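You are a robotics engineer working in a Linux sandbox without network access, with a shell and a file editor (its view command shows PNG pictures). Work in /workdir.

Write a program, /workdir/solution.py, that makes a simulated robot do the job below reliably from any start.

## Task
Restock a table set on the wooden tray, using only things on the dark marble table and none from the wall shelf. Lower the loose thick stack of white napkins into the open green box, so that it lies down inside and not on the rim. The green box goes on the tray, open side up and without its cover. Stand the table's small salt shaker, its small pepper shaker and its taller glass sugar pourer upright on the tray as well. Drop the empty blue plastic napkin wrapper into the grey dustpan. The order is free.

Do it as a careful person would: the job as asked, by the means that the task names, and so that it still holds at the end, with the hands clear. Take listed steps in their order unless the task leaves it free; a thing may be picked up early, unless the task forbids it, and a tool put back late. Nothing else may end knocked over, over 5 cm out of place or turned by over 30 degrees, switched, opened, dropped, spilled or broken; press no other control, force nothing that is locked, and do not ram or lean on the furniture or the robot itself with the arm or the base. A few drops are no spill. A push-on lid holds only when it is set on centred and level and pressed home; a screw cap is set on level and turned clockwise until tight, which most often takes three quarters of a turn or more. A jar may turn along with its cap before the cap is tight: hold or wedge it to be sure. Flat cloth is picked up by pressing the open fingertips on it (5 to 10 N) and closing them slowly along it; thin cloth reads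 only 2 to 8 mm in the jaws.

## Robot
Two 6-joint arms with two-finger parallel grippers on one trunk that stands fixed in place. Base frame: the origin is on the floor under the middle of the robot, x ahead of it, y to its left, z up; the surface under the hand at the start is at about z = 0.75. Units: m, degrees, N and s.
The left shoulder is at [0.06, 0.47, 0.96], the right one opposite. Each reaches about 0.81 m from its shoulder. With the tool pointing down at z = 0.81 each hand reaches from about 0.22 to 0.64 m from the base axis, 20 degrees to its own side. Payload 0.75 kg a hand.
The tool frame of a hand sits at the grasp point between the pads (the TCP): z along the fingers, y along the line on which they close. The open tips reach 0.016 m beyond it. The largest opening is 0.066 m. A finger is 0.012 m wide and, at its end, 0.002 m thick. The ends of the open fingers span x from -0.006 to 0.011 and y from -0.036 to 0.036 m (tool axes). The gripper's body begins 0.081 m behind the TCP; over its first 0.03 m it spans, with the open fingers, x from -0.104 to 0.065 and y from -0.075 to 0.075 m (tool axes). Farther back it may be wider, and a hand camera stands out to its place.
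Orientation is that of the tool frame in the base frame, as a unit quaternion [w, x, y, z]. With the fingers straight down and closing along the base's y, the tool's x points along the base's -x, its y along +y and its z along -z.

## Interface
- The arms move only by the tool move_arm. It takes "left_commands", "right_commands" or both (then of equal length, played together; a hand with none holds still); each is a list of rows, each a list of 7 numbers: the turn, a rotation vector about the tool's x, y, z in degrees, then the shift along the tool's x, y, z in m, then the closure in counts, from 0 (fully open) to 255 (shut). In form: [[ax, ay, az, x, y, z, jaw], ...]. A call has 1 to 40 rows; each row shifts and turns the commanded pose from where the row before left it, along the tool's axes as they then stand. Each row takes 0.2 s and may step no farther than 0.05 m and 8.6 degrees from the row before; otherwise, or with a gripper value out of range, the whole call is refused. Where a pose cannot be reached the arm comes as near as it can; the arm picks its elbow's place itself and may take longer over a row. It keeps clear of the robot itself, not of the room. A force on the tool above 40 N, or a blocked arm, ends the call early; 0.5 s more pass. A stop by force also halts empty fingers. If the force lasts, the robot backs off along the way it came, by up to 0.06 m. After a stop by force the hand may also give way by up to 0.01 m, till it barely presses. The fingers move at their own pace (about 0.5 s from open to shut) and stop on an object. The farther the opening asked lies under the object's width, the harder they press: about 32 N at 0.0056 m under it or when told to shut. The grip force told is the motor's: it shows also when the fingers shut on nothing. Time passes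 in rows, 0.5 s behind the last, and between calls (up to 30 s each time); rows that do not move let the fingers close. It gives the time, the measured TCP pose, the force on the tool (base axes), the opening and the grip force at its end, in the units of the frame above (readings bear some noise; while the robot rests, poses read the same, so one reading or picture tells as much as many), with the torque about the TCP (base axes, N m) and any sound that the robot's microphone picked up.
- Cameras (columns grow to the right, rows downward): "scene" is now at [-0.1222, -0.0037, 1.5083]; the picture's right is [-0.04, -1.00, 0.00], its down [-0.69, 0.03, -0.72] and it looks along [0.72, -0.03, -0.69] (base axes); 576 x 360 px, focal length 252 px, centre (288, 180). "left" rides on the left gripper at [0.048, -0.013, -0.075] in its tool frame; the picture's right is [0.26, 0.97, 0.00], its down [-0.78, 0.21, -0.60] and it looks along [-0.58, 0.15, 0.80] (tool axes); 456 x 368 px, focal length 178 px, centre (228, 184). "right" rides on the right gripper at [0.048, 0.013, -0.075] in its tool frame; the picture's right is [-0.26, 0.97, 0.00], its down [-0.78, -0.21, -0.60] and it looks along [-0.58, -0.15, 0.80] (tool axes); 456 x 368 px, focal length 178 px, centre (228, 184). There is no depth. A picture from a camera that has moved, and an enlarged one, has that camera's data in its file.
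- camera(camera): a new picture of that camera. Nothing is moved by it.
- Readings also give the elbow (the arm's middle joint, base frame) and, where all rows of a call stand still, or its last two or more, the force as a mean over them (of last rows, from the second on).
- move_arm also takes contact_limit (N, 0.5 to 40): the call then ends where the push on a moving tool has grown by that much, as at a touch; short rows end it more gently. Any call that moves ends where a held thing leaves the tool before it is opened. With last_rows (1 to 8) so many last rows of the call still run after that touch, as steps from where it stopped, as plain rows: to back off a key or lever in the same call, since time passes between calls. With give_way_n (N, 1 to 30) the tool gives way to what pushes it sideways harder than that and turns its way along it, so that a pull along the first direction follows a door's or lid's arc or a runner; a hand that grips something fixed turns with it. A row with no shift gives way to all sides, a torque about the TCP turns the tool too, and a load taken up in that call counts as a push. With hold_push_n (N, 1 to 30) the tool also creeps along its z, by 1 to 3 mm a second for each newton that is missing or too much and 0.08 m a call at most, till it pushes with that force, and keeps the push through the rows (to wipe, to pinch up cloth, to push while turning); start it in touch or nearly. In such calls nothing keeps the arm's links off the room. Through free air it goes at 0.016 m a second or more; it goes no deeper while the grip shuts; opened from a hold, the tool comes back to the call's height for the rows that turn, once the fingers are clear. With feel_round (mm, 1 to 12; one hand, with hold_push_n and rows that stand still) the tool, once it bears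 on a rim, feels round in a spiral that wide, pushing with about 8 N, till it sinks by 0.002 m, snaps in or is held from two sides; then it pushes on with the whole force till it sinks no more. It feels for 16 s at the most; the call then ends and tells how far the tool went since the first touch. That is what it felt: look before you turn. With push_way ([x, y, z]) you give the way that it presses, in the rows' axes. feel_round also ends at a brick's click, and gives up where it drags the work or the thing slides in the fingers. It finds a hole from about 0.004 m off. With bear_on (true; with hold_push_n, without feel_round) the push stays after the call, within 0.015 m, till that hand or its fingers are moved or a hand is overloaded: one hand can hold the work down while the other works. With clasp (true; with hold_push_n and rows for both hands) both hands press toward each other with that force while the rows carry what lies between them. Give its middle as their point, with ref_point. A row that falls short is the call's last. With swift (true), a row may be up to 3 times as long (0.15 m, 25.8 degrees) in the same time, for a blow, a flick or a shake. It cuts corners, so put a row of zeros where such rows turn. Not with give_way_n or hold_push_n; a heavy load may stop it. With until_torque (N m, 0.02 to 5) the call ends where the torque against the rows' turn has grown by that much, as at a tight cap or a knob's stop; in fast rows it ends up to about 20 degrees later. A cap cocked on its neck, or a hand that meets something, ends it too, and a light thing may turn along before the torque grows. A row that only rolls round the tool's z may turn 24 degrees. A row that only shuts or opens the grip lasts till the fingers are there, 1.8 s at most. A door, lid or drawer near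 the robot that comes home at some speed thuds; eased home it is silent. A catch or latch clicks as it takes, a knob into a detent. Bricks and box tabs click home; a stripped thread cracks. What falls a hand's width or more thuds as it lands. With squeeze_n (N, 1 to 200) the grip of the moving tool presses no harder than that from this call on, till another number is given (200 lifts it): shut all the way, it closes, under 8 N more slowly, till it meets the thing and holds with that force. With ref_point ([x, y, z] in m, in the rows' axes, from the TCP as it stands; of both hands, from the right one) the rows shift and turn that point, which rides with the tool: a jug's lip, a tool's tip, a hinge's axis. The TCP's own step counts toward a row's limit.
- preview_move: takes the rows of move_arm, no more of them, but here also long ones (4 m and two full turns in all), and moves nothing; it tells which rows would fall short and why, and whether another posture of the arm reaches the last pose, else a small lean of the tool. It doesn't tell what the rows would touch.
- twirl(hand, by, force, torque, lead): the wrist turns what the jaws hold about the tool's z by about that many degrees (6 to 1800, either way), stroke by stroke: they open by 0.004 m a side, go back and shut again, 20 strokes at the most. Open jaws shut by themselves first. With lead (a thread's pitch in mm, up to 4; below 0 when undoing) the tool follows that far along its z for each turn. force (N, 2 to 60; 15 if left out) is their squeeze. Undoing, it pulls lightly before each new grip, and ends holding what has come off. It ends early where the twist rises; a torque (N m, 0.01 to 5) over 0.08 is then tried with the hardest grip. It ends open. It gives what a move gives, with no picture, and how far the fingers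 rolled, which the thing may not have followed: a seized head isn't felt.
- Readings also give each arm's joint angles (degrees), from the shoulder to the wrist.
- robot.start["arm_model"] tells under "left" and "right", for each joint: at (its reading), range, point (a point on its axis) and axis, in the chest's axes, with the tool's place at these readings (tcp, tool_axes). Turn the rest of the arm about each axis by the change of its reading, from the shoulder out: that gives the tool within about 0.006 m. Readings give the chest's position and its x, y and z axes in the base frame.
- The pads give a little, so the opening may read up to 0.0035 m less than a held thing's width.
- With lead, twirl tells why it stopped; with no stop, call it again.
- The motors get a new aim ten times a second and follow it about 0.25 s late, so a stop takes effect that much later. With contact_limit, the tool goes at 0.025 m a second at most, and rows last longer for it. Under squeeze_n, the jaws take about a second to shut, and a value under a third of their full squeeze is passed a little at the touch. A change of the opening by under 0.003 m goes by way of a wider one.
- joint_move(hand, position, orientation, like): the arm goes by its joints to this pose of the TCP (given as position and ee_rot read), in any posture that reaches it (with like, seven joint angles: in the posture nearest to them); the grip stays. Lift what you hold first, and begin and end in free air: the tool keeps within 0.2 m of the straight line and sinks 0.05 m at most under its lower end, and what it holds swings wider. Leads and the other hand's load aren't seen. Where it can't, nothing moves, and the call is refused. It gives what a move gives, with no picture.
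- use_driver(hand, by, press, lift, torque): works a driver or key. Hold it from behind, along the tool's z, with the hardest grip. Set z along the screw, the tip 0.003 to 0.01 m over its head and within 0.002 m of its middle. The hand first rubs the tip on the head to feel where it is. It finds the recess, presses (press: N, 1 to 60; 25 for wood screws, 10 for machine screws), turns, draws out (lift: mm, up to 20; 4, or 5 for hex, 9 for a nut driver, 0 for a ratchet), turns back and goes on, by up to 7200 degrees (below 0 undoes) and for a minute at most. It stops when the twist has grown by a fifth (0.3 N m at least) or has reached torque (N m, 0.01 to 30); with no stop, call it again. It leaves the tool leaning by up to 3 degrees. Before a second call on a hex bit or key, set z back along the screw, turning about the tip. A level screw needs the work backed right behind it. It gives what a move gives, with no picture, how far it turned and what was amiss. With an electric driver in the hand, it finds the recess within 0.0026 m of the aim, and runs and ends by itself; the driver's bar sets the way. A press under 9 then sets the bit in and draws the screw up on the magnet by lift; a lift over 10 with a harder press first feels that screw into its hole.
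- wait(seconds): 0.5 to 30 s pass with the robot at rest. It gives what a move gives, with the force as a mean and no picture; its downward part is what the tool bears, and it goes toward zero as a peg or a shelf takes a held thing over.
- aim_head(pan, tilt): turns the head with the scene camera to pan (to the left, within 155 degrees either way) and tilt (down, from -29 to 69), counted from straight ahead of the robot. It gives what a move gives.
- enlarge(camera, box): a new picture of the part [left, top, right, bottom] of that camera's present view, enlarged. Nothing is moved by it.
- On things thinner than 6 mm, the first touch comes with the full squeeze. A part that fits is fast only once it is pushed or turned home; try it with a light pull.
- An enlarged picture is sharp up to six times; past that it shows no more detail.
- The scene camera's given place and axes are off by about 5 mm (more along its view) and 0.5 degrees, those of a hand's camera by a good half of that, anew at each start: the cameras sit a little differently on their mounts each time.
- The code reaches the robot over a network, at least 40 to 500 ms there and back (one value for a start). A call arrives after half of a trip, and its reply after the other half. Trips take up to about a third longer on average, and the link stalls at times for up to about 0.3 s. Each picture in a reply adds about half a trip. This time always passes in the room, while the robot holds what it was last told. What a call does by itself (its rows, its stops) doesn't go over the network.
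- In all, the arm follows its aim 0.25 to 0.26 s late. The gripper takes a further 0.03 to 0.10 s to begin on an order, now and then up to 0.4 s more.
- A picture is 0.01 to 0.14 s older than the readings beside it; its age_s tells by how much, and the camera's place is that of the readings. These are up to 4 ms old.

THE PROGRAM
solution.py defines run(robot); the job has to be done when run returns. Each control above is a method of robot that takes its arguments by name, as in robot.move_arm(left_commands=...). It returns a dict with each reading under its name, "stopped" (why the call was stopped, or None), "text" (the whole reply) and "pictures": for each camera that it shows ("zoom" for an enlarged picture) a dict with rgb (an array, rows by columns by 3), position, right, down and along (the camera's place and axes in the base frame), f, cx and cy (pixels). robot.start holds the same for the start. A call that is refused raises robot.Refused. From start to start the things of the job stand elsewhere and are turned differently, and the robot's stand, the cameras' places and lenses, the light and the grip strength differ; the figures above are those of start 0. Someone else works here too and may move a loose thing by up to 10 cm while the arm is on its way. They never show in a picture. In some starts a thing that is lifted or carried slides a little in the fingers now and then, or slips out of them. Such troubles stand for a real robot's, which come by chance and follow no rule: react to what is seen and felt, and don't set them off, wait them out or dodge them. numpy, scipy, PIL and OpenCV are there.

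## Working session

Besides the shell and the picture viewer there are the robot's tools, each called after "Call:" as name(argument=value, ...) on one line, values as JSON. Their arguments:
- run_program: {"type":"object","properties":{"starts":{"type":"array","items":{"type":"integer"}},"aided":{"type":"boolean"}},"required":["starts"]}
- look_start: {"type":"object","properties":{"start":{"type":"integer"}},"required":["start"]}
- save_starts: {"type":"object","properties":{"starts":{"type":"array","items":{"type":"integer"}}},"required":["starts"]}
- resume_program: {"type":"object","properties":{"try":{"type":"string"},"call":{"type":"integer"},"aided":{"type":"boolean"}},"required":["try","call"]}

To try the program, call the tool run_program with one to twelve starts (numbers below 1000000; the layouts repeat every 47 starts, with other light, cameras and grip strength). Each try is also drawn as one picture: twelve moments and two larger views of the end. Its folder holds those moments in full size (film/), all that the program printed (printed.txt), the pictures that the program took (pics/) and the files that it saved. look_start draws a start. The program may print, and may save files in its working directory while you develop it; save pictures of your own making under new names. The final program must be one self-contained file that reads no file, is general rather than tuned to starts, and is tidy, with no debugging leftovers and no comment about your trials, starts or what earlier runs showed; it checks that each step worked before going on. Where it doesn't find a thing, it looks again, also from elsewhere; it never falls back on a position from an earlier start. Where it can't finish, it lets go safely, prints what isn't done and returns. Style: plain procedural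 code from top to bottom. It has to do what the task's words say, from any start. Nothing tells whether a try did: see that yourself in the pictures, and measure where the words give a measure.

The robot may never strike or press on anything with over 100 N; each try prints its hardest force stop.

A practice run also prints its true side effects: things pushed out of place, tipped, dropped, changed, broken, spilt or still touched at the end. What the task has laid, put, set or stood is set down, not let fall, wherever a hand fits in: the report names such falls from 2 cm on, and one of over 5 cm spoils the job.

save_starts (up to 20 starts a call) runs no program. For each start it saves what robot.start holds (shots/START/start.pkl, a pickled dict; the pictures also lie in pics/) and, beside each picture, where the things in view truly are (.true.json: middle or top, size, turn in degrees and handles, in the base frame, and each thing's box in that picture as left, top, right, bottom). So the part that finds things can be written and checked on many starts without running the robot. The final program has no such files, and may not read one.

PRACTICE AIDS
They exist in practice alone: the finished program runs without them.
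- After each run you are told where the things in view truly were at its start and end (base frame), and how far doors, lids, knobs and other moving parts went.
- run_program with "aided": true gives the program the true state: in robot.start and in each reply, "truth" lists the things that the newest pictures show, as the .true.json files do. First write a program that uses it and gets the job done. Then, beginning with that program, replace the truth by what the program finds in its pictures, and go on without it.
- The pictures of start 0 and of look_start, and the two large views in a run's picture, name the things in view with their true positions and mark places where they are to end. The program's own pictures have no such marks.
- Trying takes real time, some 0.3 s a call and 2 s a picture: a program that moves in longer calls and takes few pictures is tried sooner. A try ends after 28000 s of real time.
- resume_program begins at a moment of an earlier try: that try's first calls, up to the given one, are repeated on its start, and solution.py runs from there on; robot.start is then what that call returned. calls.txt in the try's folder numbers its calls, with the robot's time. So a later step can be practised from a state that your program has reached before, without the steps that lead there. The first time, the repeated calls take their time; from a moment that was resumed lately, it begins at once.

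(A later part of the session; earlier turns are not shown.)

```bash
cd /workdir; ls; ls dev; wc -l dev/*.py solution.py; cat dev/mk.sh
```

```text
__pycache__
dev
pics
runs
shots
solution.py
start0
act.py
act_old.py
core.py
devlib.py
ends.py
exp1.py
exp10.py
exp11.py
exp12.py
exp13.py
exp2.py
exp3.py
exp4.py
exp5.py
exp6.py
exp7.py
exp8.py
exp9.py
g.png
grid.py
kin.py
lib.py
lines.pkl
m1.png
mk.sh
mont.py
o.png
off.py
plan.py
reg.py
see.py
see_020.py
show.sh
sum.py
t1.py
t2.py
t_air.py
t_col.py
t_deck.py
t_fit.py
t_lag.py
t_lag2.py
t_mask.py
t_misc.py
t_mount.py
t_plan.py
t_prof.py
t_reg.py
t_see.py
t_top.py
t_tray.py
tab.py
tab2.py
vload.py
   439 dev/act.py
   286 dev/act_old.py
   488 dev/core.py
    50 dev/devlib.py
     7 dev/ends.py
    23 dev/exp1.py
    18 dev/exp10.py
    52 dev/exp11.py
    38 dev/exp12.py
    30 dev/exp13.py
    22 dev/exp2.py
    22 dev/exp3.py
    26 dev/exp4.py
    28 dev/exp5.py
    51 dev/exp6.py
     6 dev/exp7.py
     7 dev/exp8.py
    35 dev/exp9.py
    10 dev/grid.py
    21 dev/kin.py
    69 dev/lib.py
    11 dev/mont.py
    19 dev/off.py
   264 dev/plan.py
    75 dev/reg.py
   243 dev/see.py
   238 dev/see_020.py
    13 dev/sum.py
     8 dev/t1.py
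     6 dev/t2.py
    31 dev/t_air.py
    14 dev/t_col.py
     9 dev/t_deck.py
    44 dev/t_fit.py
    17 dev/t_lag.py
    29 dev/t_lag2.py
    14 dev/t_mask.py
     9 dev/t_misc.py
    45 dev/t_mount.py
    31 dev/t_plan.py
    16 dev/t_prof.py
    20 dev/t_reg.py
    19 dev/t_see.py
    14 dev/t_top.py
    14 dev/t_tray.py
    13 dev/tab.py
    10 dev/tab2.py
     7 dev/vload.py
  1484 solution.py
  4445 total
#!/bin/bash
cd /workdir; cat dev/core.py dev/see.py dev/plan.py dev/act.py dev/devlib.py "$@" > solution.py; python3 -m py_compile solution.py && echo ok
```

```bash
cd /workdir; cat dev/core.py
```

```text
from itertools import combinations

import cv2
import numpy as np
from scipy.ndimage import map_coordinates
from scipy.optimize import least_squares, minimize
from scipy.spatial.transform import Rotation

# ---------------------------------------------------------------- robot data
TABLE = 0.75
SIDE = {"left": 1, "right": -1}
MIRROR = np.diag([1.0, -1.0, 1.0])
UP = np.array([0.0, 0.0, 1.0])
SHOULDER = np.array([0.06, -0.47, 0.96])
UPPER_ARM, FOREARM, HAND, ELBOW_BEND = 0.3059, 0.30, 0.1997, np.radians(11.31)
TOOL_AHEAD = np.array([[0.0, 0, 1], [0, 1, 0], [-1, 0, 0]])
TOOL_DOWN = np.diag([-1.0, 1.0, -1.0])
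FRICTION_LAG = np.radians([0.18, 0.78, 0.5, 0.15, 0.3, 0.18])
FULL_OPENING = 0.066
DECK_SHADOW = 0.224
CAMERA_AT = np.array([0.0481, -0.0128, -0.0745])
CAMERA_AXES = Rotation.from_matrix([[0.2562, 0.9666, 0.0], [-0.7756, 0.2054, -0.5968],
                                    [-0.5768, 0.1531, 0.8024]]).as_matrix()
FINGER_EDGES = np.array([[[0.0161, 0.0504, -0.02], [0.0101, 0.0372, 0.01]],
                         [[-0.0020, 0.0328, 0.0066], [-0.0153, 0.0366, -0.03]]])
# Spread of: joint zeros, sag per N m, the map's place, axes and scale, the tool's place and axes.
ERROR_SPREAD = np.r_[np.radians([2, 2, 2, 3, 2, 2.5, 0.15, 0.3, 0.6, 0.6]), 0.008, 0.008, 0.003,
                     np.radians([0.4, 0.4, 0.7]), [0.007] * 3, [0.0012] * 3, np.radians([0.4] * 3)]
LOCAL_SPREAD = np.r_[[0.001] * 3, np.radians([0.15] * 3)]
MAP_STEP, MAP_CORNER, MAP_SHAPE = 0.0015, np.array([0.08, -0.80]), (600, 1040)

state = {}
arms = {}
things = {}


# ------------------------------------------------------------------ geometry
def rot_x(a):
    return np.array([[1, 0, 0], [0, np.cos(a), -np.sin(a)], [0, np.sin(a), np.cos(a)]])


def rot_y(a):
    return np.array([[np.cos(a), 0, np.sin(a)], [0, 1, 0], [-np.sin(a), 0, np.cos(a)]])


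def rot_z(a):
    return np.array([[np.cos(a), -np.sin(a), 0], [np.sin(a), np.cos(a), 0], [0, 0, 1]])


def from_vector(v):
    return Rotation.from_rotvec(v).as_matrix()


def to_vector(R):
    return Rotation.from_matrix(R).as_rotvec()


def heading(yaw):
    return np.array([np.cos(yaw), np.sin(yaw), 0.0])


def wrap(angle, period=2 * np.pi):
    return (angle + period / 2) % period - period / 2


def pointing(yaw, lean=0.0):
    """Tool axes with the fingers down, leaning toward the heading `yaw` and closing across it."""
    return rot_z(yaw) @ rot_y(-lean) @ TOOL_DOWN


def forward(hand, q):
    """Tool pose, joint axes and joint places for six joint angles."""
    waist = rot_z(q[0])
    fore = waist @ rot_y(q[1] + q[2] - np.pi / 2)
    rolled = fore @ rot_x(q[3])
    R = rolled @ rot_y(q[4]) @ rot_x(q[5]) @ TOOL_AHEAD
    elbow = SHOULDER + waist @ rot_y(q[1] + ELBOW_BEND) @ UP * UPPER_ARM
    wrist = elbow + fore[:, 0] * FOREARM
    p = wrist + R[:, 2] * HAND
    axes = np.array([UP, waist[:, 1], waist[:, 1], fore[:, 0], rolled[:, 1], R[:, 2]])
    places = np.array([SHOULDER, SHOULDER, elbow, wrist, wrist, wrist])
    if hand == "left":
        return MIRROR @ p, MIRROR @ R @ MIRROR, -axes @ MIRROR, places @ MIRROR
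    return p, R, axes, places


def inverse(hand, p, R):
    """Joint angles, elbow up, that come nearest to a tool pose."""
    if hand == "left":
        p, R = MIRROR @ p, MIRROR @ R @ MIRROR
    w = p - HAND * R[:, 2] - SHOULDER
    d = np.linalg.norm(w)
    a = np.arccos(np.clip((UPPER_ARM**2 + d * d - FOREARM**2) / (2 * UPPER_ARM * d), -1, 1))
    b = np.arccos(np.clip((UPPER_ARM**2 + FOREARM**2 - d * d) / (2 * UPPER_ARM * FOREARM), -1, 1))
    q = [np.arctan2(w[1], w[0]), np.arctan2(np.hypot(w[0], w[1]), w[2]) - a - ELBOW_BEND, np.pi - b + ELBOW_BEND]
    M = (rot_z(q[0]) @ rot_y(q[1] + q[2] - np.pi / 2)).T @ R @ TOOL_AHEAD.T
    return np.array(q + [np.arctan2(M[1, 0], -M[2, 0]), np.arccos(np.clip(M[0, 0], -1, 1)),
                         np.arctan2(M[0, 1], M[0, 2])])


# ------------------------------------------------- where the hands truly are
def error_basis(hand, q):
    """How each entry of ERROR_SPREAD shifts and turns the tool in this posture."""
    p, R, axes, places = forward(hand, q)
    J = np.vstack([np.cross(axes, p - places).T, axes.T])
    middles = np.array([places[1] + places[2], places[2] + places[4], places[4] + p]) / 2
    weights = np.array([8.0, 7.0, 9.0])
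    torque = [np.cross(UP, middles[k:] - places[j]) @ axes[j] @ weights[k:]
              for j, k in ((1, 0), (2, 1), (3, 2), (4, 2))]
    zero = np.zeros((3, 3))
    lever = p - [0.4, 0, TABLE]
    on_map = np.block([[np.eye(3), np.cross(np.eye(3), lever * UP).T + np.outer(np.cross(UP, lever), UP), np.diag(lever)],
                       [zero, np.eye(3), zero]])
    return np.hstack([J, J[:, 1:5] * torque, on_map, np.block([[R, zero], [zero, R]])]) * ERROR_SPREAD


def error_kernel(q, basis, sightings):
    return np.hstack([basis @ other.T + np.diag(LOCAL_SPREAD**2) * np.exp(-np.sum((q - at) ** 2 * [8, 8, 8, 2, 2, 1]))
                      for at, other, _, _ in sightings])


def learn_error(hand, q, error, spread):
    """Add a measured gap between the read and the true tool pose to the arm's error model."""
    arm = arms[hand]
    seen = arm["sightings"] = arm["sightings"][-39:] + [(q, error_basis(hand, q), error, spread)]
    K = np.vstack([error_kernel(at, basis, seen) for at, basis, _, _ in seen])
    K += np.diag(np.concatenate([s[3] for s in seen]) ** 2)
    arm["weights"] = np.linalg.solve(K, np.concatenate([s[2] for s in seen]))


def pose_error(hand, q):
    arm = arms[hand]
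    if not arm["sightings"]:
        return np.zeros(6)
    return error_kernel(q, error_basis(hand, q), arm["sightings"]) @ arm["weights"]


def pose_at(hand, q):
    p, R = forward(hand, q)[:2]
    error = pose_error(hand, q)
    return p + error[:3], from_vector(error[3:]) @ R


def tool_pose(hand):
    return pose_at(hand, arms[hand]["q"])


def joints_for(hand, p, R):
    q = inverse(hand, p, R)
    for _ in range(3):
        error = pose_error(hand, q)
        q = inverse(hand, p - error[:3], from_vector(-error[3:]) @ R)
    return q


# -------------------------------------------------------------------- moving
def note(reply):
    """Keep the readings of a reply."""
    devnote(reply)  # DEV
    for hand, arm in arms.items():
        w, x, y, z = reply[hand + "_ee_rot"]
        arm["q"] = inverse(hand, np.array(reply[hand + "_position"]), Rotation.from_quat([x, y, z, w]).as_matrix())
        arm["force"] = np.array(reply.get(hand + "_mean force", reply[hand + "_contact_force"]))
        arm["opening"] = reply[hand + "_opening"]
        arm["grip"] = reply[hand + "_grasp_force"]
    return reply["stopped"]


def jaw_counts(opening):
    return int(np.clip(round(255 * (1 - opening / FULL_OPENING)), 0, 255))


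def rows_between(a, b, jaw):
    """Rows that take the commanded pose from a to b within the limits of a row."""
    turn = to_vector(a[1].T @ b[1])
    n = int(max(np.linalg.norm(b[0] - a[0]) / 0.049, np.degrees(np.linalg.norm(turn)) / 8.5)) + 1
    return [np.degrees(turn / n).tolist() + ((a[1] @ from_vector(turn * i / n)).T @ (b[0] - a[0]) / n).tolist() + [jaw]
            for i in range(n)]


def follow(hand, poses, opening=None, **options):
    """Go through a list of true tool poses, leading each joint by its friction. Returns why it stopped, if it did."""
    arm = arms[hand]
    path = [joints_for(hand, p, R) for p, R in poses]
    goal = arm["jaw"] if opening is None else jaw_counts(opening)
    jaws = np.interp(np.arange(len(path)), [-1, min(len(path) - 1, 7)], [arm["jaw"], goal]).round().astype(int).tolist()
    for first in range(0, len(path), 18):
        last, lag, rows = arm["q"], arm["lag"], []
        commanded = forward(hand, last + lag)
        for q, jaw in zip(path[first:first + 18], jaws[first:]):
            lag = np.clip(lag + 4 * (q - last), -FRICTION_LAG, FRICTION_LAG)
            aim = forward(hand, q + lag)
            rows += rows_between(commanded, aim, jaw)
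            commanded, last, arm["jaw"] = aim, q, jaw
        before = arm["q"]
        stopped = note(state["robot"].move_arm(**{hand + "_commands": rows[:40]}, **options))
        if stopped:
            arm["lag"] = np.zeros(6)
            devmove(hand, *poses[-1], stopped)  # DEV
            return stopped
        slack = np.where(np.abs(arm["q"] - before) > FRICTION_LAG, 0, last - arm["q"])
        arm["lag"] = np.clip(lag + slack, -FRICTION_LAG, FRICTION_LAG)
    devmove(hand, *poses[-1], None)  # DEV
    return None


def bearing(hand, p):
    """The heading from a shoulder to a point."""
    return np.arctan2(p[1] + SIDE[hand] * SHOULDER[1], p[0] - SHOULDER[0])


def twist(hand, p, R):
    """How far the hand is rolled from facing away from its shoulder."""
    M = rot_z(-bearing(hand, p)) @ R @ TOOL_DOWN
    return np.arctan2(M[1, 0] - M[0, 1], M[0, 0] + M[1, 1])


def line(hand, start, end, step, bow=0.0):
    """Tool poses from one to another, straight or bowed to the left; the wrist rolls the way that it can."""
    first, last = (rot_z(-bearing(hand, p)) @ R for p, R in (start, end))
    turn = to_vector(last @ first.T)
    if abs(twist(hand, *start) - twist(hand, *end)) > np.pi:
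        turn *= 1 - 2 * np.pi / np.linalg.norm(turn)
    angle = max(np.linalg.norm(turn), np.linalg.norm(to_vector(end[1] @ start[1].T)))
    way = end[0] - start[0]
    n = int(max(np.linalg.norm(way) * np.hypot(1, 3 * bow) / step, angle / min(4 * step, 0.11))) + 1
    shares = np.arange(1, n + 1) / n
    places = start[0] + np.outer(shares, way) + np.outer(np.sin(np.pi * shares), bow * np.cross(UP, way))
    return [(p, rot_z(bearing(hand, p)) @ from_vector(turn * s) @ first) for s, p in zip(shares, places)]


def move(hand, p, R=None, step=0.03, within=None, opening=None, **options):
    """Go straight to a true tool pose, and correct until the tool is `within` that distance of it."""
    p = np.asarray(p, float)
    R = tool_pose(hand)[1] if R is None else R
    for _ in range(5):
        stopped = follow(hand, line(hand, tool_pose(hand), (p, R), step), opening, **options)
        at, axes = tool_pose(hand)
        if stopped or within is None:
            break
        if np.linalg.norm(at - p) < within and np.linalg.norm(to_vector(axes @ R.T)) < 10 * within:
            break
    return stopped


def shift(hand, by, **options):
    return move(hand, tool_pose(hand)[0] + by, **options)


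def set_jaws(hand, opening, rows=2, **options):
    """Change the opening, evenly over some rows, with the arm standing still."""
    arm = arms[hand]
    counts = np.linspace(arm["jaw"], jaw_counts(opening), rows + 1)[1:]
    arm["jaw"] = jaw_counts(opening)
    commands = [[0, 0, 0, 0, 0, 0, int(c)] for c in [*counts, arm["jaw"], arm["jaw"]]]
    stopped = note(state["robot"].move_arm(**{hand + "_commands": commands}, **options))
    devmove(hand, None, None, stopped)  # DEV
    return stopped


# ------------------------------------------------------------------- cameras
def camera_axes(view):
    return np.array([view["right"], view["down"], view["along"]], float)


def placed(view, position, axes):
    return dict(view, position=position, right=axes[0], down=axes[1], along=axes[2])


def nudged(view, by):
    return placed(view, view["position"] + by[:3], camera_axes(view) @ from_vector(by[3:]).T)


def project(view, points):
    d = (np.asarray(points, float) - view["position"]) @ camera_axes(view).T
    return np.array([view["cx"], view["cy"]]) + view["f"] * d[..., :2] / np.maximum(d[..., 2:], 1e-3)


def cast(view, pixels, z):
    """Where the rays through some pixels meet the level z."""
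    flat = (np.asarray(pixels, float) - [view["cx"], view["cy"]]) / view["f"]
    rays = np.concatenate([flat, np.ones_like(flat[..., :1])], -1) @ camera_axes(view)
    return view["position"] + rays * ((z - view["position"][2]) / rays[..., 2])[..., None]


def sample(image, pixels):
    return map_coordinates(image, [pixels[..., 1] - 0.5, pixels[..., 0] - 0.5], order=1, mode="nearest")


def picture(camera):
    return devnote(state["robot"].camera(camera=camera))["pictures"][camera]


def enlarged(box):
    """A sharp picture of a part of the head camera's view."""
    return devnote(state["robot"].enlarge(camera="scene", box=[int(b) for b in box]))["pictures"]["zoom"]


def from_head(view):
    """A head-camera picture with the camera's height put right and the robot's own deck marked as hidden."""
    view = dict(view, position=np.array(view["position"]) - UP * state.get("head error", 0))
    height, width = view["rgb"].shape[:2]
    row = project(view, [DECK_SHADOW, 0, TABLE])[1]
    return dict(view, hidden=np.broadcast_to(np.arange(height)[:, None] > row, (height, width)))


def table_view():
    """A sharp head-camera picture of the work area, put together from six enlarged ones."""
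    wide = picture("scene")
    state["wide"] = wide
    height, width = wide["rgb"].shape[:2]
    corners = project(wide, [[x, y, TABLE] for x in (0.17, 0.88) for y in (-0.6, 0.68)])
    left, bottom = max(corners[:, 0].min(), 0), min(corners[:, 1].max(), height)
    w = int(np.ceil((min(corners[:, 0].max(), width) - left) / 24)) * 8
    h = w * 5 // 8
    left = min(int(left), width - 3 * w)
    tiles = [enlarged([left + i * w, int(bottom) - (j + 1) * h, left + (i + 1) * w, int(bottom) - j * h])
             for j in range(2) for i in range(3)]
    k = tiles[0]["f"] / wide["f"]
    view = dict(tiles[0], cx=wide["cx"] * k, cy=wide["cy"] * k)
    size = (int(width * k), int(height * k))
    view["rgb"] = cv2.warpAffine(wide["rgb"], np.array([[k, 0, (k - 1) / 2], [0, k, (k - 1) / 2]]), size)
    for tile in tiles:
        offset = np.array([[1, 0, view["cx"] - tile["cx"]], [0, 1, view["cy"] - tile["cy"]]], float)
        cv2.warpAffine(tile["rgb"], offset, size, dst=view["rgb"], borderMode=cv2.BORDER_TRANSPARENT)
    return view


def close_view(point, radius=0.13):
    """An enlarged head-camera picture around a point."""
    wide = state["wide"]
    height, width = wide["rgb"].shape[:2]
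    h = max(30, int(radius * wide["f"] / np.linalg.norm(point - wide["position"]) / 5) * 5)
    w = h * 8 // 5
    u, v = np.clip(project(wide, point), [w, h], [width - w, height - h]).astype(int)
    return from_head(enlarged([u - w, v - h, u + w, v + h]))


def map_points(cells, z=TABLE):
    xy = MAP_CORNER + MAP_STEP * np.asarray(cells, float)
    return np.concatenate([xy, np.full_like(xy[..., :1], z)], -1)


def top_down(view, image, z=TABLE):
    """A picture redrawn on the table's map, as if all in it lay at the level z."""
    pixels = project(view, map_points(np.moveaxis(np.indices(MAP_SHAPE), 0, -1), z))
    pixels = np.clip(pixels - 0.5, -9, 9999).astype(np.float32)
    return cv2.remap(image, pixels[..., 0], pixels[..., 1], cv2.INTER_LINEAR)


def marble_pattern(view, hidden=None, reach=2.0):
    """The fine pattern of the bare table top on the map, where it could be seen, and its usual colour."""
    rgb = view["rgb"].astype(np.float32)
    flat = top_down(view, rgb if hidden is None else rgb * ~hidden[..., None])
    smooth = cv2.GaussianBlur(flat, (0, 0), 2)
    grey = smooth.mean(2)
    depth = (map_points(np.moveaxis(np.indices(MAP_SHAPE), 0, -1)) - view["position"]) @ view["along"]
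    bare = (grey > 8) & (depth < reach)
    sure = bare & state.get("bare", np.ptp(smooth, axis=2) < 0.3 * grey)
    usual = np.median(smooth[sure], axis=0) if sure.any() else np.full(3, 80.0)
    ratio = smooth / usual
    bare &= (ratio.min(2) > 0.5) & (ratio.max(2) < 1.8) & (np.ptp(ratio, axis=2) < 0.2 * ratio.mean(2))
    bare = cv2.erode(bare.astype(np.float32), np.ones((7, 7)))

    def blur(values, sigma):
        return cv2.GaussianBlur(values * bare, (0, 0), sigma) / (cv2.GaussianBlur(bare, (0, 0), sigma) + 1e-4)

    level = np.log(flat.mean(2) + 5)
    fine = (blur(level, 1.1) - blur(level, 5)) * bare
    return np.clip(fine / (np.sqrt(blur(fine**2, 10)) + 0.006), -2.5, 2.5), bare, usual


def match_marble(view, hidden, search):
    """Correct a hand camera's pose so that the marble it sees matches the head camera's map."""
    for radius, half in ((search, 22), (6, 16), (3, 16)):
        pattern, bare, _ = marble_pattern(view, hidden, 0.45)
        cover = cv2.blur(bare, (2 * half, 2 * half))
        m = half + radius
        seen, mapped = [], []
        for i, j in np.argwhere(cover[m:-m:12, m:-m:12] > 0.6) * 12 + m:
            score = cv2.matchTemplate(state["marble"][i - m:i + m, j - m:j + m],
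                                      pattern[i - half:i + half, j - half:j + half], cv2.TM_CCORR)
            a, b = np.unravel_index(score.argmax(), score.shape)
            if score[a, b] > 0.6 * half**2 * cover[i, j] and 0 < min(a, b) and max(a, b) < 2 * radius:
                peak = [(s[2] - s[0]) / (2 * (2 * s[1] - s[0] - s[2]) + 1e-9)
                        for s in (score[a - 1:a + 2, b], score[a, b - 1:b + 2])]
                seen.append([i - 0.5, j - 0.5])
                mapped.append(np.add(seen[-1], peak) + [a - radius, b - radius])
        if len(seen) < 25:
            return None
        seen, mapped = np.array(seen), np.array(mapped)
        agree = cv2.findHomography(seen, mapped, cv2.RANSAC, 2.0 if radius == search else 1.0, maxIters=5000)[1]
        if agree is None or agree.sum() < 20:
            return None
        agree = agree.ravel() > 0
        pixels, points = project(view, map_points(seen[agree])), map_points(mapped[agree])
        fit = least_squares(lambda x: np.r_[(cast(nudged(view, x), pixels, TABLE) - points)[:, :2].ravel() / 0.001,
                                            x[:3] / 0.02, x[3:] / 0.07], np.zeros(6), loss="soft_l1")
        view = nudged(view, fit.x)
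    if agree.sum() < max(35, 0.45 * len(agree)):
        return None
    return dict(view, spread=2 * np.sqrt(np.diag(np.linalg.inv(fit.jac.T @ fit.jac))))


def nominal_mount(hand):
    """A hand camera's place and axes in the tool frame."""
    if hand == "left":
        return CAMERA_AT, CAMERA_AXES
    return MIRROR @ CAMERA_AT, np.diag([-1.0, 1, 1]) @ CAMERA_AXES @ MIRROR


def find_mount(hand, views):
    """Find how the camera sits on the hand from the outline of the open fingers."""
    camera = placed(views[0], *nominal_mount(hand))
    greys = [view["rgb"].mean(2) for view in views]
    edges = np.concatenate([FINGER_EDGES, FINGER_EDGES @ MIRROR])
    middles = np.repeat([[0.004, 0.04, -0.01], [0.004, -0.04, -0.01]], 2, axis=0)
    points = edges[:, :1] + (edges[:, 1:] - edges[:, :1]) * np.linspace(0, 1, 25)[:, None]
    along = np.diff(project(camera, edges), axis=1)[:, 0]
    out = along[:, ::-1] * [1, -1] / np.linalg.norm(along, axis=1, keepdims=True)
    out *= np.sign(np.sum((project(camera, edges.mean(1)) - project(camera, middles)) * out, 1, keepdims=True))

    def contrast(offsets, width):
        pixels = project(camera, points - offsets[..., None, None, :])
        steps = [1 - (sample(g, pixels - width * out[:, None]) + 5) / (sample(g, pixels + width * out[:, None]) + 5)
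                 for g in greys]
        return np.clip(steps, -0.1, 0.55).mean(axis=(0, -1, -2))

    grid = np.stack(np.meshgrid(*[np.arange(-0.009, 0.0091, 0.001)] * 3), -1).reshape(-1, 3)
    best = grid[contrast(grid, 1.5).argmax()]
    simplex = best + np.r_[np.zeros((1, 3)), 0.0005 * np.eye(3)]
    best = minimize(lambda x: -contrast(x, 0.8), best, method="Nelder-Mead",
                    options={"initial_simplex": simplex, "xatol": 2e-5}).x
    arms[hand]["camera_at"] = camera["position"] + best
    log("mount", hand, best * 1000, contrast(best, 0.8))  # DEV


def finger_mask(hand, view):
    """The part of a hand camera's picture that the fingers may cover."""
    camera = placed(view, arms[hand]["camera_at"], nominal_mount(hand)[1])
    outline = np.array([[x, y, z] for xs, ys, z in (((-0.003, 0.011), (-0.001, 0.003), 0.017),
                                                    ((-0.020, 0.018), (0.002, 0.024), -0.035),
                                                    ((-0.022, 0.029), (0.002, 0.028), -0.052))
                        for x in xs for y in ys]) + [0, arms[hand]["opening"] / 2, 0]
    mask = np.zeros(view["rgb"].shape[:2], np.uint8)
    for finger in (outline, outline @ MIRROR):
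        pixels = np.clip(project(camera, finger), -3000, 3000).astype(np.int32)
        cv2.fillConvexPoly(mask, cv2.convexHull(pixels), 1)
    return cv2.dilate(mask, np.ones((5, 5))) > 0


def locate(hand, view):
    """Give a hand camera's picture its true pose, and learn from it where the hand is."""
    arm = arms[hand]
    at, axes = nominal_mount(hand)
    R = Rotation.from_matrix(camera_axes(view).T @ axes).as_matrix()
    p = view["position"] - R @ at
    q = inverse(hand, p, R)
    hidden = finger_mask(hand, view)

    def on_tool():
        true_p, true_R = pose_at(hand, q)
        return placed(view, true_p + true_R @ arm["camera_at"], axes @ true_R.T)

    found = match_marble(on_tool(), hidden, 14 if len(arm["sightings"]) > 1 else 36)
    if found is not None:
        true_R = camera_axes(found).T @ axes
        error = np.r_[found["position"] - true_R @ arm["camera_at"] - p, to_vector(true_R @ R.T)]
        surprise = error - pose_error(hand, q)
        log("locate", hand, "surprise", (surprise[:3] * 1000).round(1), np.degrees(surprise[3:]).round(1), "sd", (found["spread"][:3] * 1000).round(1))  # DEV
        if len(arm["sightings"]) < 3 or np.linalg.norm(surprise[:3]) < 0.012:
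            learn_error(hand, q, error, np.hypot(found["spread"], LOCAL_SPREAD * 0.4))
    else:  # DEV
        log("locate", hand, "no match")  # DEV
    return dict(on_tool(), hidden=hidden, table=marble_pattern(on_tool(), hidden, 0.6)[2])


def hand_view(hand):
    return locate(hand, picture(hand))


def begin(robot):
    state.clear()
    things.clear()
    state["robot"] = robot
    for hand in SIDE:
        arms[hand] = {"jaw": 0, "lag": np.zeros(6), "sightings": [], "camera_at": nominal_mount(hand)[0], "load": NOTHING}
    note(robot.start)
```

```bash
cd /workdir; cat dev/see.py
```

```text
# ------------------------------------------------------------ finding things
def cuboid(length, width, low, high, ahead=0.0):
    return np.array([[ahead + x * length / 2, y * width / 2, z] for x in (-1, 1) for y in (-1, 1) for z in (low, high)])


def ramp(values, low, high):
    return np.clip((values - low) / (high - low), 0, 1)


# Each thing's corners about the middle of its foot, the turn after which it looks the same, and how much of its
# outline has to be seen.
BLOCKS = {
    "stack": (cuboid(0.103, 0.103, 0, 0.034), np.pi / 2, 0.55),
    "box": (cuboid(0.116, 0.116, 0, 0.06), np.pi / 2, 0.45),
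    "cover": (cuboid(0.11, 0.11, 0, 0.006), np.pi / 2, 0.5),
    "cream box": (np.r_[cuboid(0.119, 0.119, 0, 0.005), cuboid(0.116, 0.116, 0, 0.065)], np.pi / 2, 0.45),
    "tray": (np.r_[cuboid(0.26, 0.36, 0, 0.042), cuboid(0.08, 0.36, 0, 0.062)], np.pi, 0.5),
    "dustpan": (np.r_[cuboid(0.002, 0.245, 0, 0.004, 0.087), cuboid(0.05, 0.237, 0, 0.05, -0.058)], 2 * np.pi, 0.35),
}
# Cap radius, foot and top of the cap's band, radius and top of the filling, radius of the foot, and height.
JARS = {
    "pourer": (0.027, 0.1125, 0.1245, 0.0275, 0.082, 0.034, 0.135),
    "salt": (0.0163, 0.067, 0.080, 0.0165, 0.050, 0.021, 0.088),
    "pepper": (0.0163, 0.067, 0.080, 0.0165, 0.050, 0.021, 0.088),
}
TINTS = {
    "stack": lambda r, g, b: ramp(np.minimum(r, b), 1.3, 2.1) * ramp(g / r, 1.16, 1.06),
    "box": lambda r, g, b: ramp(g / r, 1.06, 1.2) * ramp(g / b, 0.92, 1.0),
    "cream box": lambda r, g, b: ramp(r, 1.15, 1.5) * ramp(r / b, 0.97, 1.04) * ramp(r / g, 1.3, 1.2),
    "tray": lambda r, g, b: ramp(r / b, 1.2, 1.8),
    "dustpan": lambda r, g, b: ramp(b / r, 1.03, 1.09) * ramp(b / r, 1.4, 1.25) * ramp(g, 0.7, 1.0) * ramp(g, 2.7, 2.3),
    "wrapper": lambda r, g, b: ramp(b / r, 1.3, 1.7),
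    "not wood": lambda r, g, b: ramp(g / r, 0.85, 1.05),
    "yellow": lambda r, g, b: ramp(r / b, 1.3, 1.6) * ramp(r, 1.15, 1.45) * ramp(r / g, 1.0, 1.1),
}


def colours(view):
    """A picture's red, green and blue as multiples of the marble's."""
    if "colours" not in view:
        smooth = cv2.GaussianBlur(view["rgb"].astype(np.float32), (0, 0), 0.8)
        view["colours"] = np.moveaxis((smooth + 4) / (view.get("table", state["table colour"]) + 4), -1, 0).astype(np.float32)
    return view["colours"]


def tint(view, name):
    """How much each pixel has the colour of a thing, from 0 to 1."""
    if name not in view:
        view[name] = TINTS[name](*colours(view))
    return view[name]


def in_sight(view, pixels):
    height, width = view["rgb"].shape[:2]
    inside = np.all((pixels > 1) & (pixels < [width - 1, height - 1]), -1)
    if "hidden" in view:
        u, v = np.moveaxis(np.where(inside[..., None], pixels, 0).astype(int), -1, 0)
        inside &= ~view["hidden"][v, u]
    return inside


def outline(view, corners, p, R, count=90):
    """Points of a convex thing that lie on its outline in a picture, and the outward directions there."""
    pixels = project(view, p + corners @ R.T)
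    ring = cv2.convexHull(pixels.astype(np.float32), returnPoints=False)[:, 0]
    a, b = ring, np.roll(ring, -1)
    ends = np.r_[0, np.cumsum(np.linalg.norm(corners[b] - corners[a], axis=1))]
    s = (np.arange(count) + 0.5) / count * ends[-1]
    k = np.searchsorted(ends, s) - 1
    points = corners[a[k]] + (corners[b[k]] - corners[a[k]]) * ((s - ends[k]) / np.diff(ends)[k])[:, None]
    along = pixels[b[k]] - pixels[a[k]]
    return points, along[:, ::-1] * [1, -1] / np.linalg.norm(along, axis=1, keepdims=True)


def fit_outline(looks, corners, p, R, spread, reach):
    """Move a thing, within about `spread` (shift, turn), till its outline meets the edges in some tinted pictures.

    Colours bleed a little beyond an edge; by how much is fitted as well. Returns the thing's place, its axes and
    the share of its outline that lies on an edge."""
    def posed(x):
        return p + x[:3] * spread[:3], from_vector(x[3:6] * spread[3:]) @ R

    def gaps(x):
        at, axes = posed(x)
        return np.concatenate([np.sum((project(view, at + points @ axes.T) - edge) * way, 1)
                               for view, points, edge, way in matches]) + x[6] * 0.0005

    x = np.zeros(7)
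    for search in (reach, reach * 0.6, reach * 0.3, 0.006, 0.005):
        at, axes = posed(x)
        matches, visible = [], 0
        for view, image in looks:
            points, out = outline(view, corners, at, axes)
            scale = view["f"] / np.linalg.norm(at + points @ axes.T - view["position"], axis=1, keepdims=True)
            pixels = project(view, at + points @ axes.T)
            probes = pixels[:, None] + (np.linspace(-1.3, 1.3, 53) * search * scale)[..., None] * out[:, None]
            sums = np.cumsum(sample(image, probes), 1)
            steps = (2 * sums[:, 6:-6] - sums[:, :-12] - sums[:, 12:]) / 6
            seen = in_sight(view, probes)
            steps *= seen[:, :-12] & seen[:, 6:-6] & seen[:, 12:]
            best = (steps * (1 - 0.3 * np.linspace(-1, 1, 41) ** 2)).argmax(1)
            good = steps[np.arange(len(best)), best] > 0.3
            edge = (probes[np.arange(len(best)), best + 6] + probes[np.arange(len(best)), best + 7]) / 2
            matches.append((view, points[good], edge[good], (out / scale)[good]))
            visible += max(in_sight(view, pixels).sum(), len(best) / 2)
        x = least_squares(lambda x: np.r_[np.arctan(gaps(x) / (search / 3)), x], x, max_nfev=15).x
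    return *posed(x), np.sum(np.abs(gaps(x)) < 0.0025) / visible


def blobs(view, image, z, width):
    """The patches of a tinted picture that are at least so wide on the map, each as its points at the level z."""
    flat = (cv2.blur(top_down(view, image, z), (3, 3)) > 0.5).astype(np.uint8)
    disc = cv2.getStructuringElement(cv2.MORPH_ELLIPSE, (int(width / MAP_STEP) | 1,) * 2)
    count, labels = cv2.connectedComponents(cv2.morphologyEx(flat, cv2.MORPH_OPEN, disc))
    return [map_points(np.argwhere(labels == k), z) for k in range(1, count)]


def yaw_of(R):
    return np.arctan2(R[1, 0], R[0, 0])


def fit_block(view, name, p, yaw, spread=(0.1, 0.1, 0.001, 0, 0, 1), reach=0.03):
    """Fit a thing that stands at the level of p to a picture."""
    corners, period, _ = BLOCKS[name]
    colour = {"cover": "box", "box": "not wood" if p[2] > TABLE + 0.005 else "box"}.get(name, name)
    at, R, score = fit_outline([(view, tint(view, colour))], corners, p, rot_z(yaw), np.array(spread), reach)
    return {"p": cast(view, project(view, at), p[2]), "yaw": wrap(yaw_of(R), period), "score": score, "lift": at[2] - p[2]}


def fit_patch(view, name, patch):
    """The best fit of a thing to a patch of its colour."""
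    corners, period, _ = BLOCKS[name]
    p = np.r_[cast(view, project(view, patch.mean(0)), TABLE + corners[:, 2].max() / 2)[:2], TABLE]
    fits = [fit_block(view, name, floor_under(p) if name == "box" else p, yaw) for yaw in np.arange(0, period - 0.01, np.pi / 6)]
    best = max(fits, key=lambda fit: fit["score"])
    return fit_block(view, name, best["p"], best["yaw"], reach=0.012)


def find_block(view, name):
    """The stack, a box, the tray or the dustpan as it stands, or None. Where it was last seen is tried first."""
    corners, _, needed = BLOCKS[name]
    best, last = None, things.get(name)
    if last:
        fit = fit_block(view, name, last["p"], last["yaw"], (0.003, 0.003, 0.001, 0, 0, 0.05), 0.012)
        if fit["score"] > needed:
            best, needed = fit, fit["score"] + 0.15
    area = np.prod(np.ptp(corners, axis=0)[:2])
    for patch in blobs(view, tint(view, name), TABLE + corners[:, 2].max() / 2, 0.02) if needed < 1 else []:
        if 0.15 < len(patch) * MAP_STEP**2 / area < 2.6 and (not last or np.linalg.norm(patch.mean(0) - last["p"]) < 0.2):
            fit = fit_patch(view, name, patch)
            if fit["score"] > needed and (name != "box" or fit["score"] > fit_patch(view, "cover", patch)["score"]):
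                best, needed = fit, fit["score"]
    return best


def find_wrapper(view):
    """The middle of the wrapper, and the heading from its blue end to its yellow-edged mouth, or None."""
    level = TABLE + 0.014
    patches = blobs(view, tint(view, "wrapper"), level, 0.012)
    if not patches:
        return None
    largest = max(patches, key=len).mean(0)
    blue = np.concatenate([patch for patch in patches if np.linalg.norm(patch.mean(0) - largest) < 0.13])
    if len(blue) * MAP_STEP**2 < 0.004:
        return None
    m = cv2.moments(cv2.convexHull(blue[:, :2].astype(np.float32)))
    middle = np.array([m["m10"] / m["m00"], m["m01"] / m["m00"], TABLE])
    yaw = np.arctan2(2 * m["mu11"], m["mu20"] - m["mu02"]) / 2 + np.pi / 2
    yellow = map_points(np.argwhere(top_down(view, tint(view, "yellow"), level) > 0.5))
    ahead, aside, _ = ((yellow[distances(yellow, ("wrapper", "dustpan")) > 0.04] - middle) @ rot_z(yaw)).T
    if np.sign(ahead[(np.abs(aside) < 0.08) & (np.abs(np.abs(ahead) - 0.085) < 0.045)]).sum() < 0:
        yaw -= np.pi
    return {"p": middle + 0.037 * heading(yaw), "yaw": yaw, "score": 1}


def jar_score(view, name, places, gap):
    """How well a shaker or the pourer, standing at each of some places, explains a picture."""
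    cap, low, high, fill, level, _, _ = JARS[name]
    away = (places - view["position"]) * [1, 1, 0]
    away /= np.linalg.norm(away, axis=1, keepdims=True)
    across = np.cross(UP, away)
    if "light" not in view:
        view["light"] = np.log(colours(view).mean(0))

    def light(radius, degrees, z):
        radius, angle, z = np.broadcast_arrays(radius, np.radians(degrees), z)
        points = places[:, None] + (radius * np.cos(angle))[:, None] * away[:, None] \
            + (radius * np.sin(angle))[:, None] * across[:, None] + z[:, None] * UP
        pixels = project(view, points)
        return sample(view["light"], pixels), in_sight(view, pixels)

    def step(inner, outer):
        return np.clip((inner[0] - outer[0]) / 0.3, -1, 1) * inner[1] * outer[1]

    far, near = np.linspace(-90, 90, 13), np.linspace(110, 250, 9)
    sides, heights = np.repeat([95, -95], 5), np.tile(np.linspace(0.008, level - 0.008, 5), 2)
    sign = -1 if name == "pepper" else 1
    rim = np.abs(step(light(cap - gap, far, high), light(cap + gap, far, high))).mean(1)
    band = step(light(cap - 0.004, near, high + 0.002), light(cap, near, (low + high) / 2)).mean(1)
    under = np.abs(step(light(cap - gap, near, low), light(cap + gap, near, low))).mean(1)
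    flanks = sign * step(light(fill - gap, sides, heights), light(fill + gap, sides, heights)).mean(1)
    foot = step(light(fill - gap, near, 0.006), light(fill + gap, near, 0.006)).mean(1)
    top, seen = light(cap * 0.55, np.arange(0, 360, 45), high + 0.005)
    body, body_seen = light(fill, np.repeat([140, 180, 220], 3), np.tile([0.25, 0.55, 0.85], 3) * level)
    shine = (ramp(top, 0.1, 0.5) * ramp(top, 1.2, 0.9) * seen).mean(1)
    filling = ramp(sign * body, 0, 0.3) * ramp(body, 1.0, 0.8)
    parts = np.array([rim, band, under, flanks, foot, shine, (filling * body_seen).mean(1)])
    if len(places) == 1:  # DEV
        return parts[:, 0]  # DEV
    return np.array([2, 1, 1, 1.5, 0.5, 2, 2]) @ parts / 10


def find_jar(view, name):
    """A shaker or the pourer as it stands on the table or the tray, or None. Near where it was last seen, if it was."""
    def grid(low, high, step):
        xy = np.mgrid[low[0]:high[0]:step, low[1]:high[1]:step].reshape(2, -1).T
        return floor_under(np.c_[xy, np.zeros(len(xy))])

    area = (things[name]["p"] - 0.13, things[name]["p"] + 0.13) if name in things else ((0.18, -0.62), (0.75, 0.25))
    places = grid(*area, 0.004)
    places = places[distances(places, (name, "wrapper")) > 0.01]
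    scores = jar_score(view, name, places, 0.003)
    found = []
    for _ in range(3):
        p = places[scores.argmax()]
        scores[np.linalg.norm(places - p, axis=1) < 0.02] = 0
        fine = grid(p - 0.005, p + 0.005, 0.0005)
        close = jar_score(view, name, fine, 0.0015)
        found.append({"p": fine[close.argmax()], "yaw": 0, "score": close.max()})
    log("   jar scores", name, [round(float(f["score"]), 2) for f in found])  # DEV
    return max((f for f in found if f["score"] > 0.5), key=lambda f: f["score"], default=None)


def overhang(view):
    """How far the napkins seem to reach beyond the box's walls: 0 or less if they lie down, None if it is empty."""
    box = things["box"]
    for patch in blobs(view, tint(view, "stack"), box["p"][2] + 0.037, 0.01):
        out = np.abs((patch - box["p"]) @ rot_z(box["yaw"]))[:, :2].max(1)
        if np.sum(out < 0.05) * MAP_STEP**2 > 0.002:
            return np.percentile(out, 99) - 0.058
    return None
```

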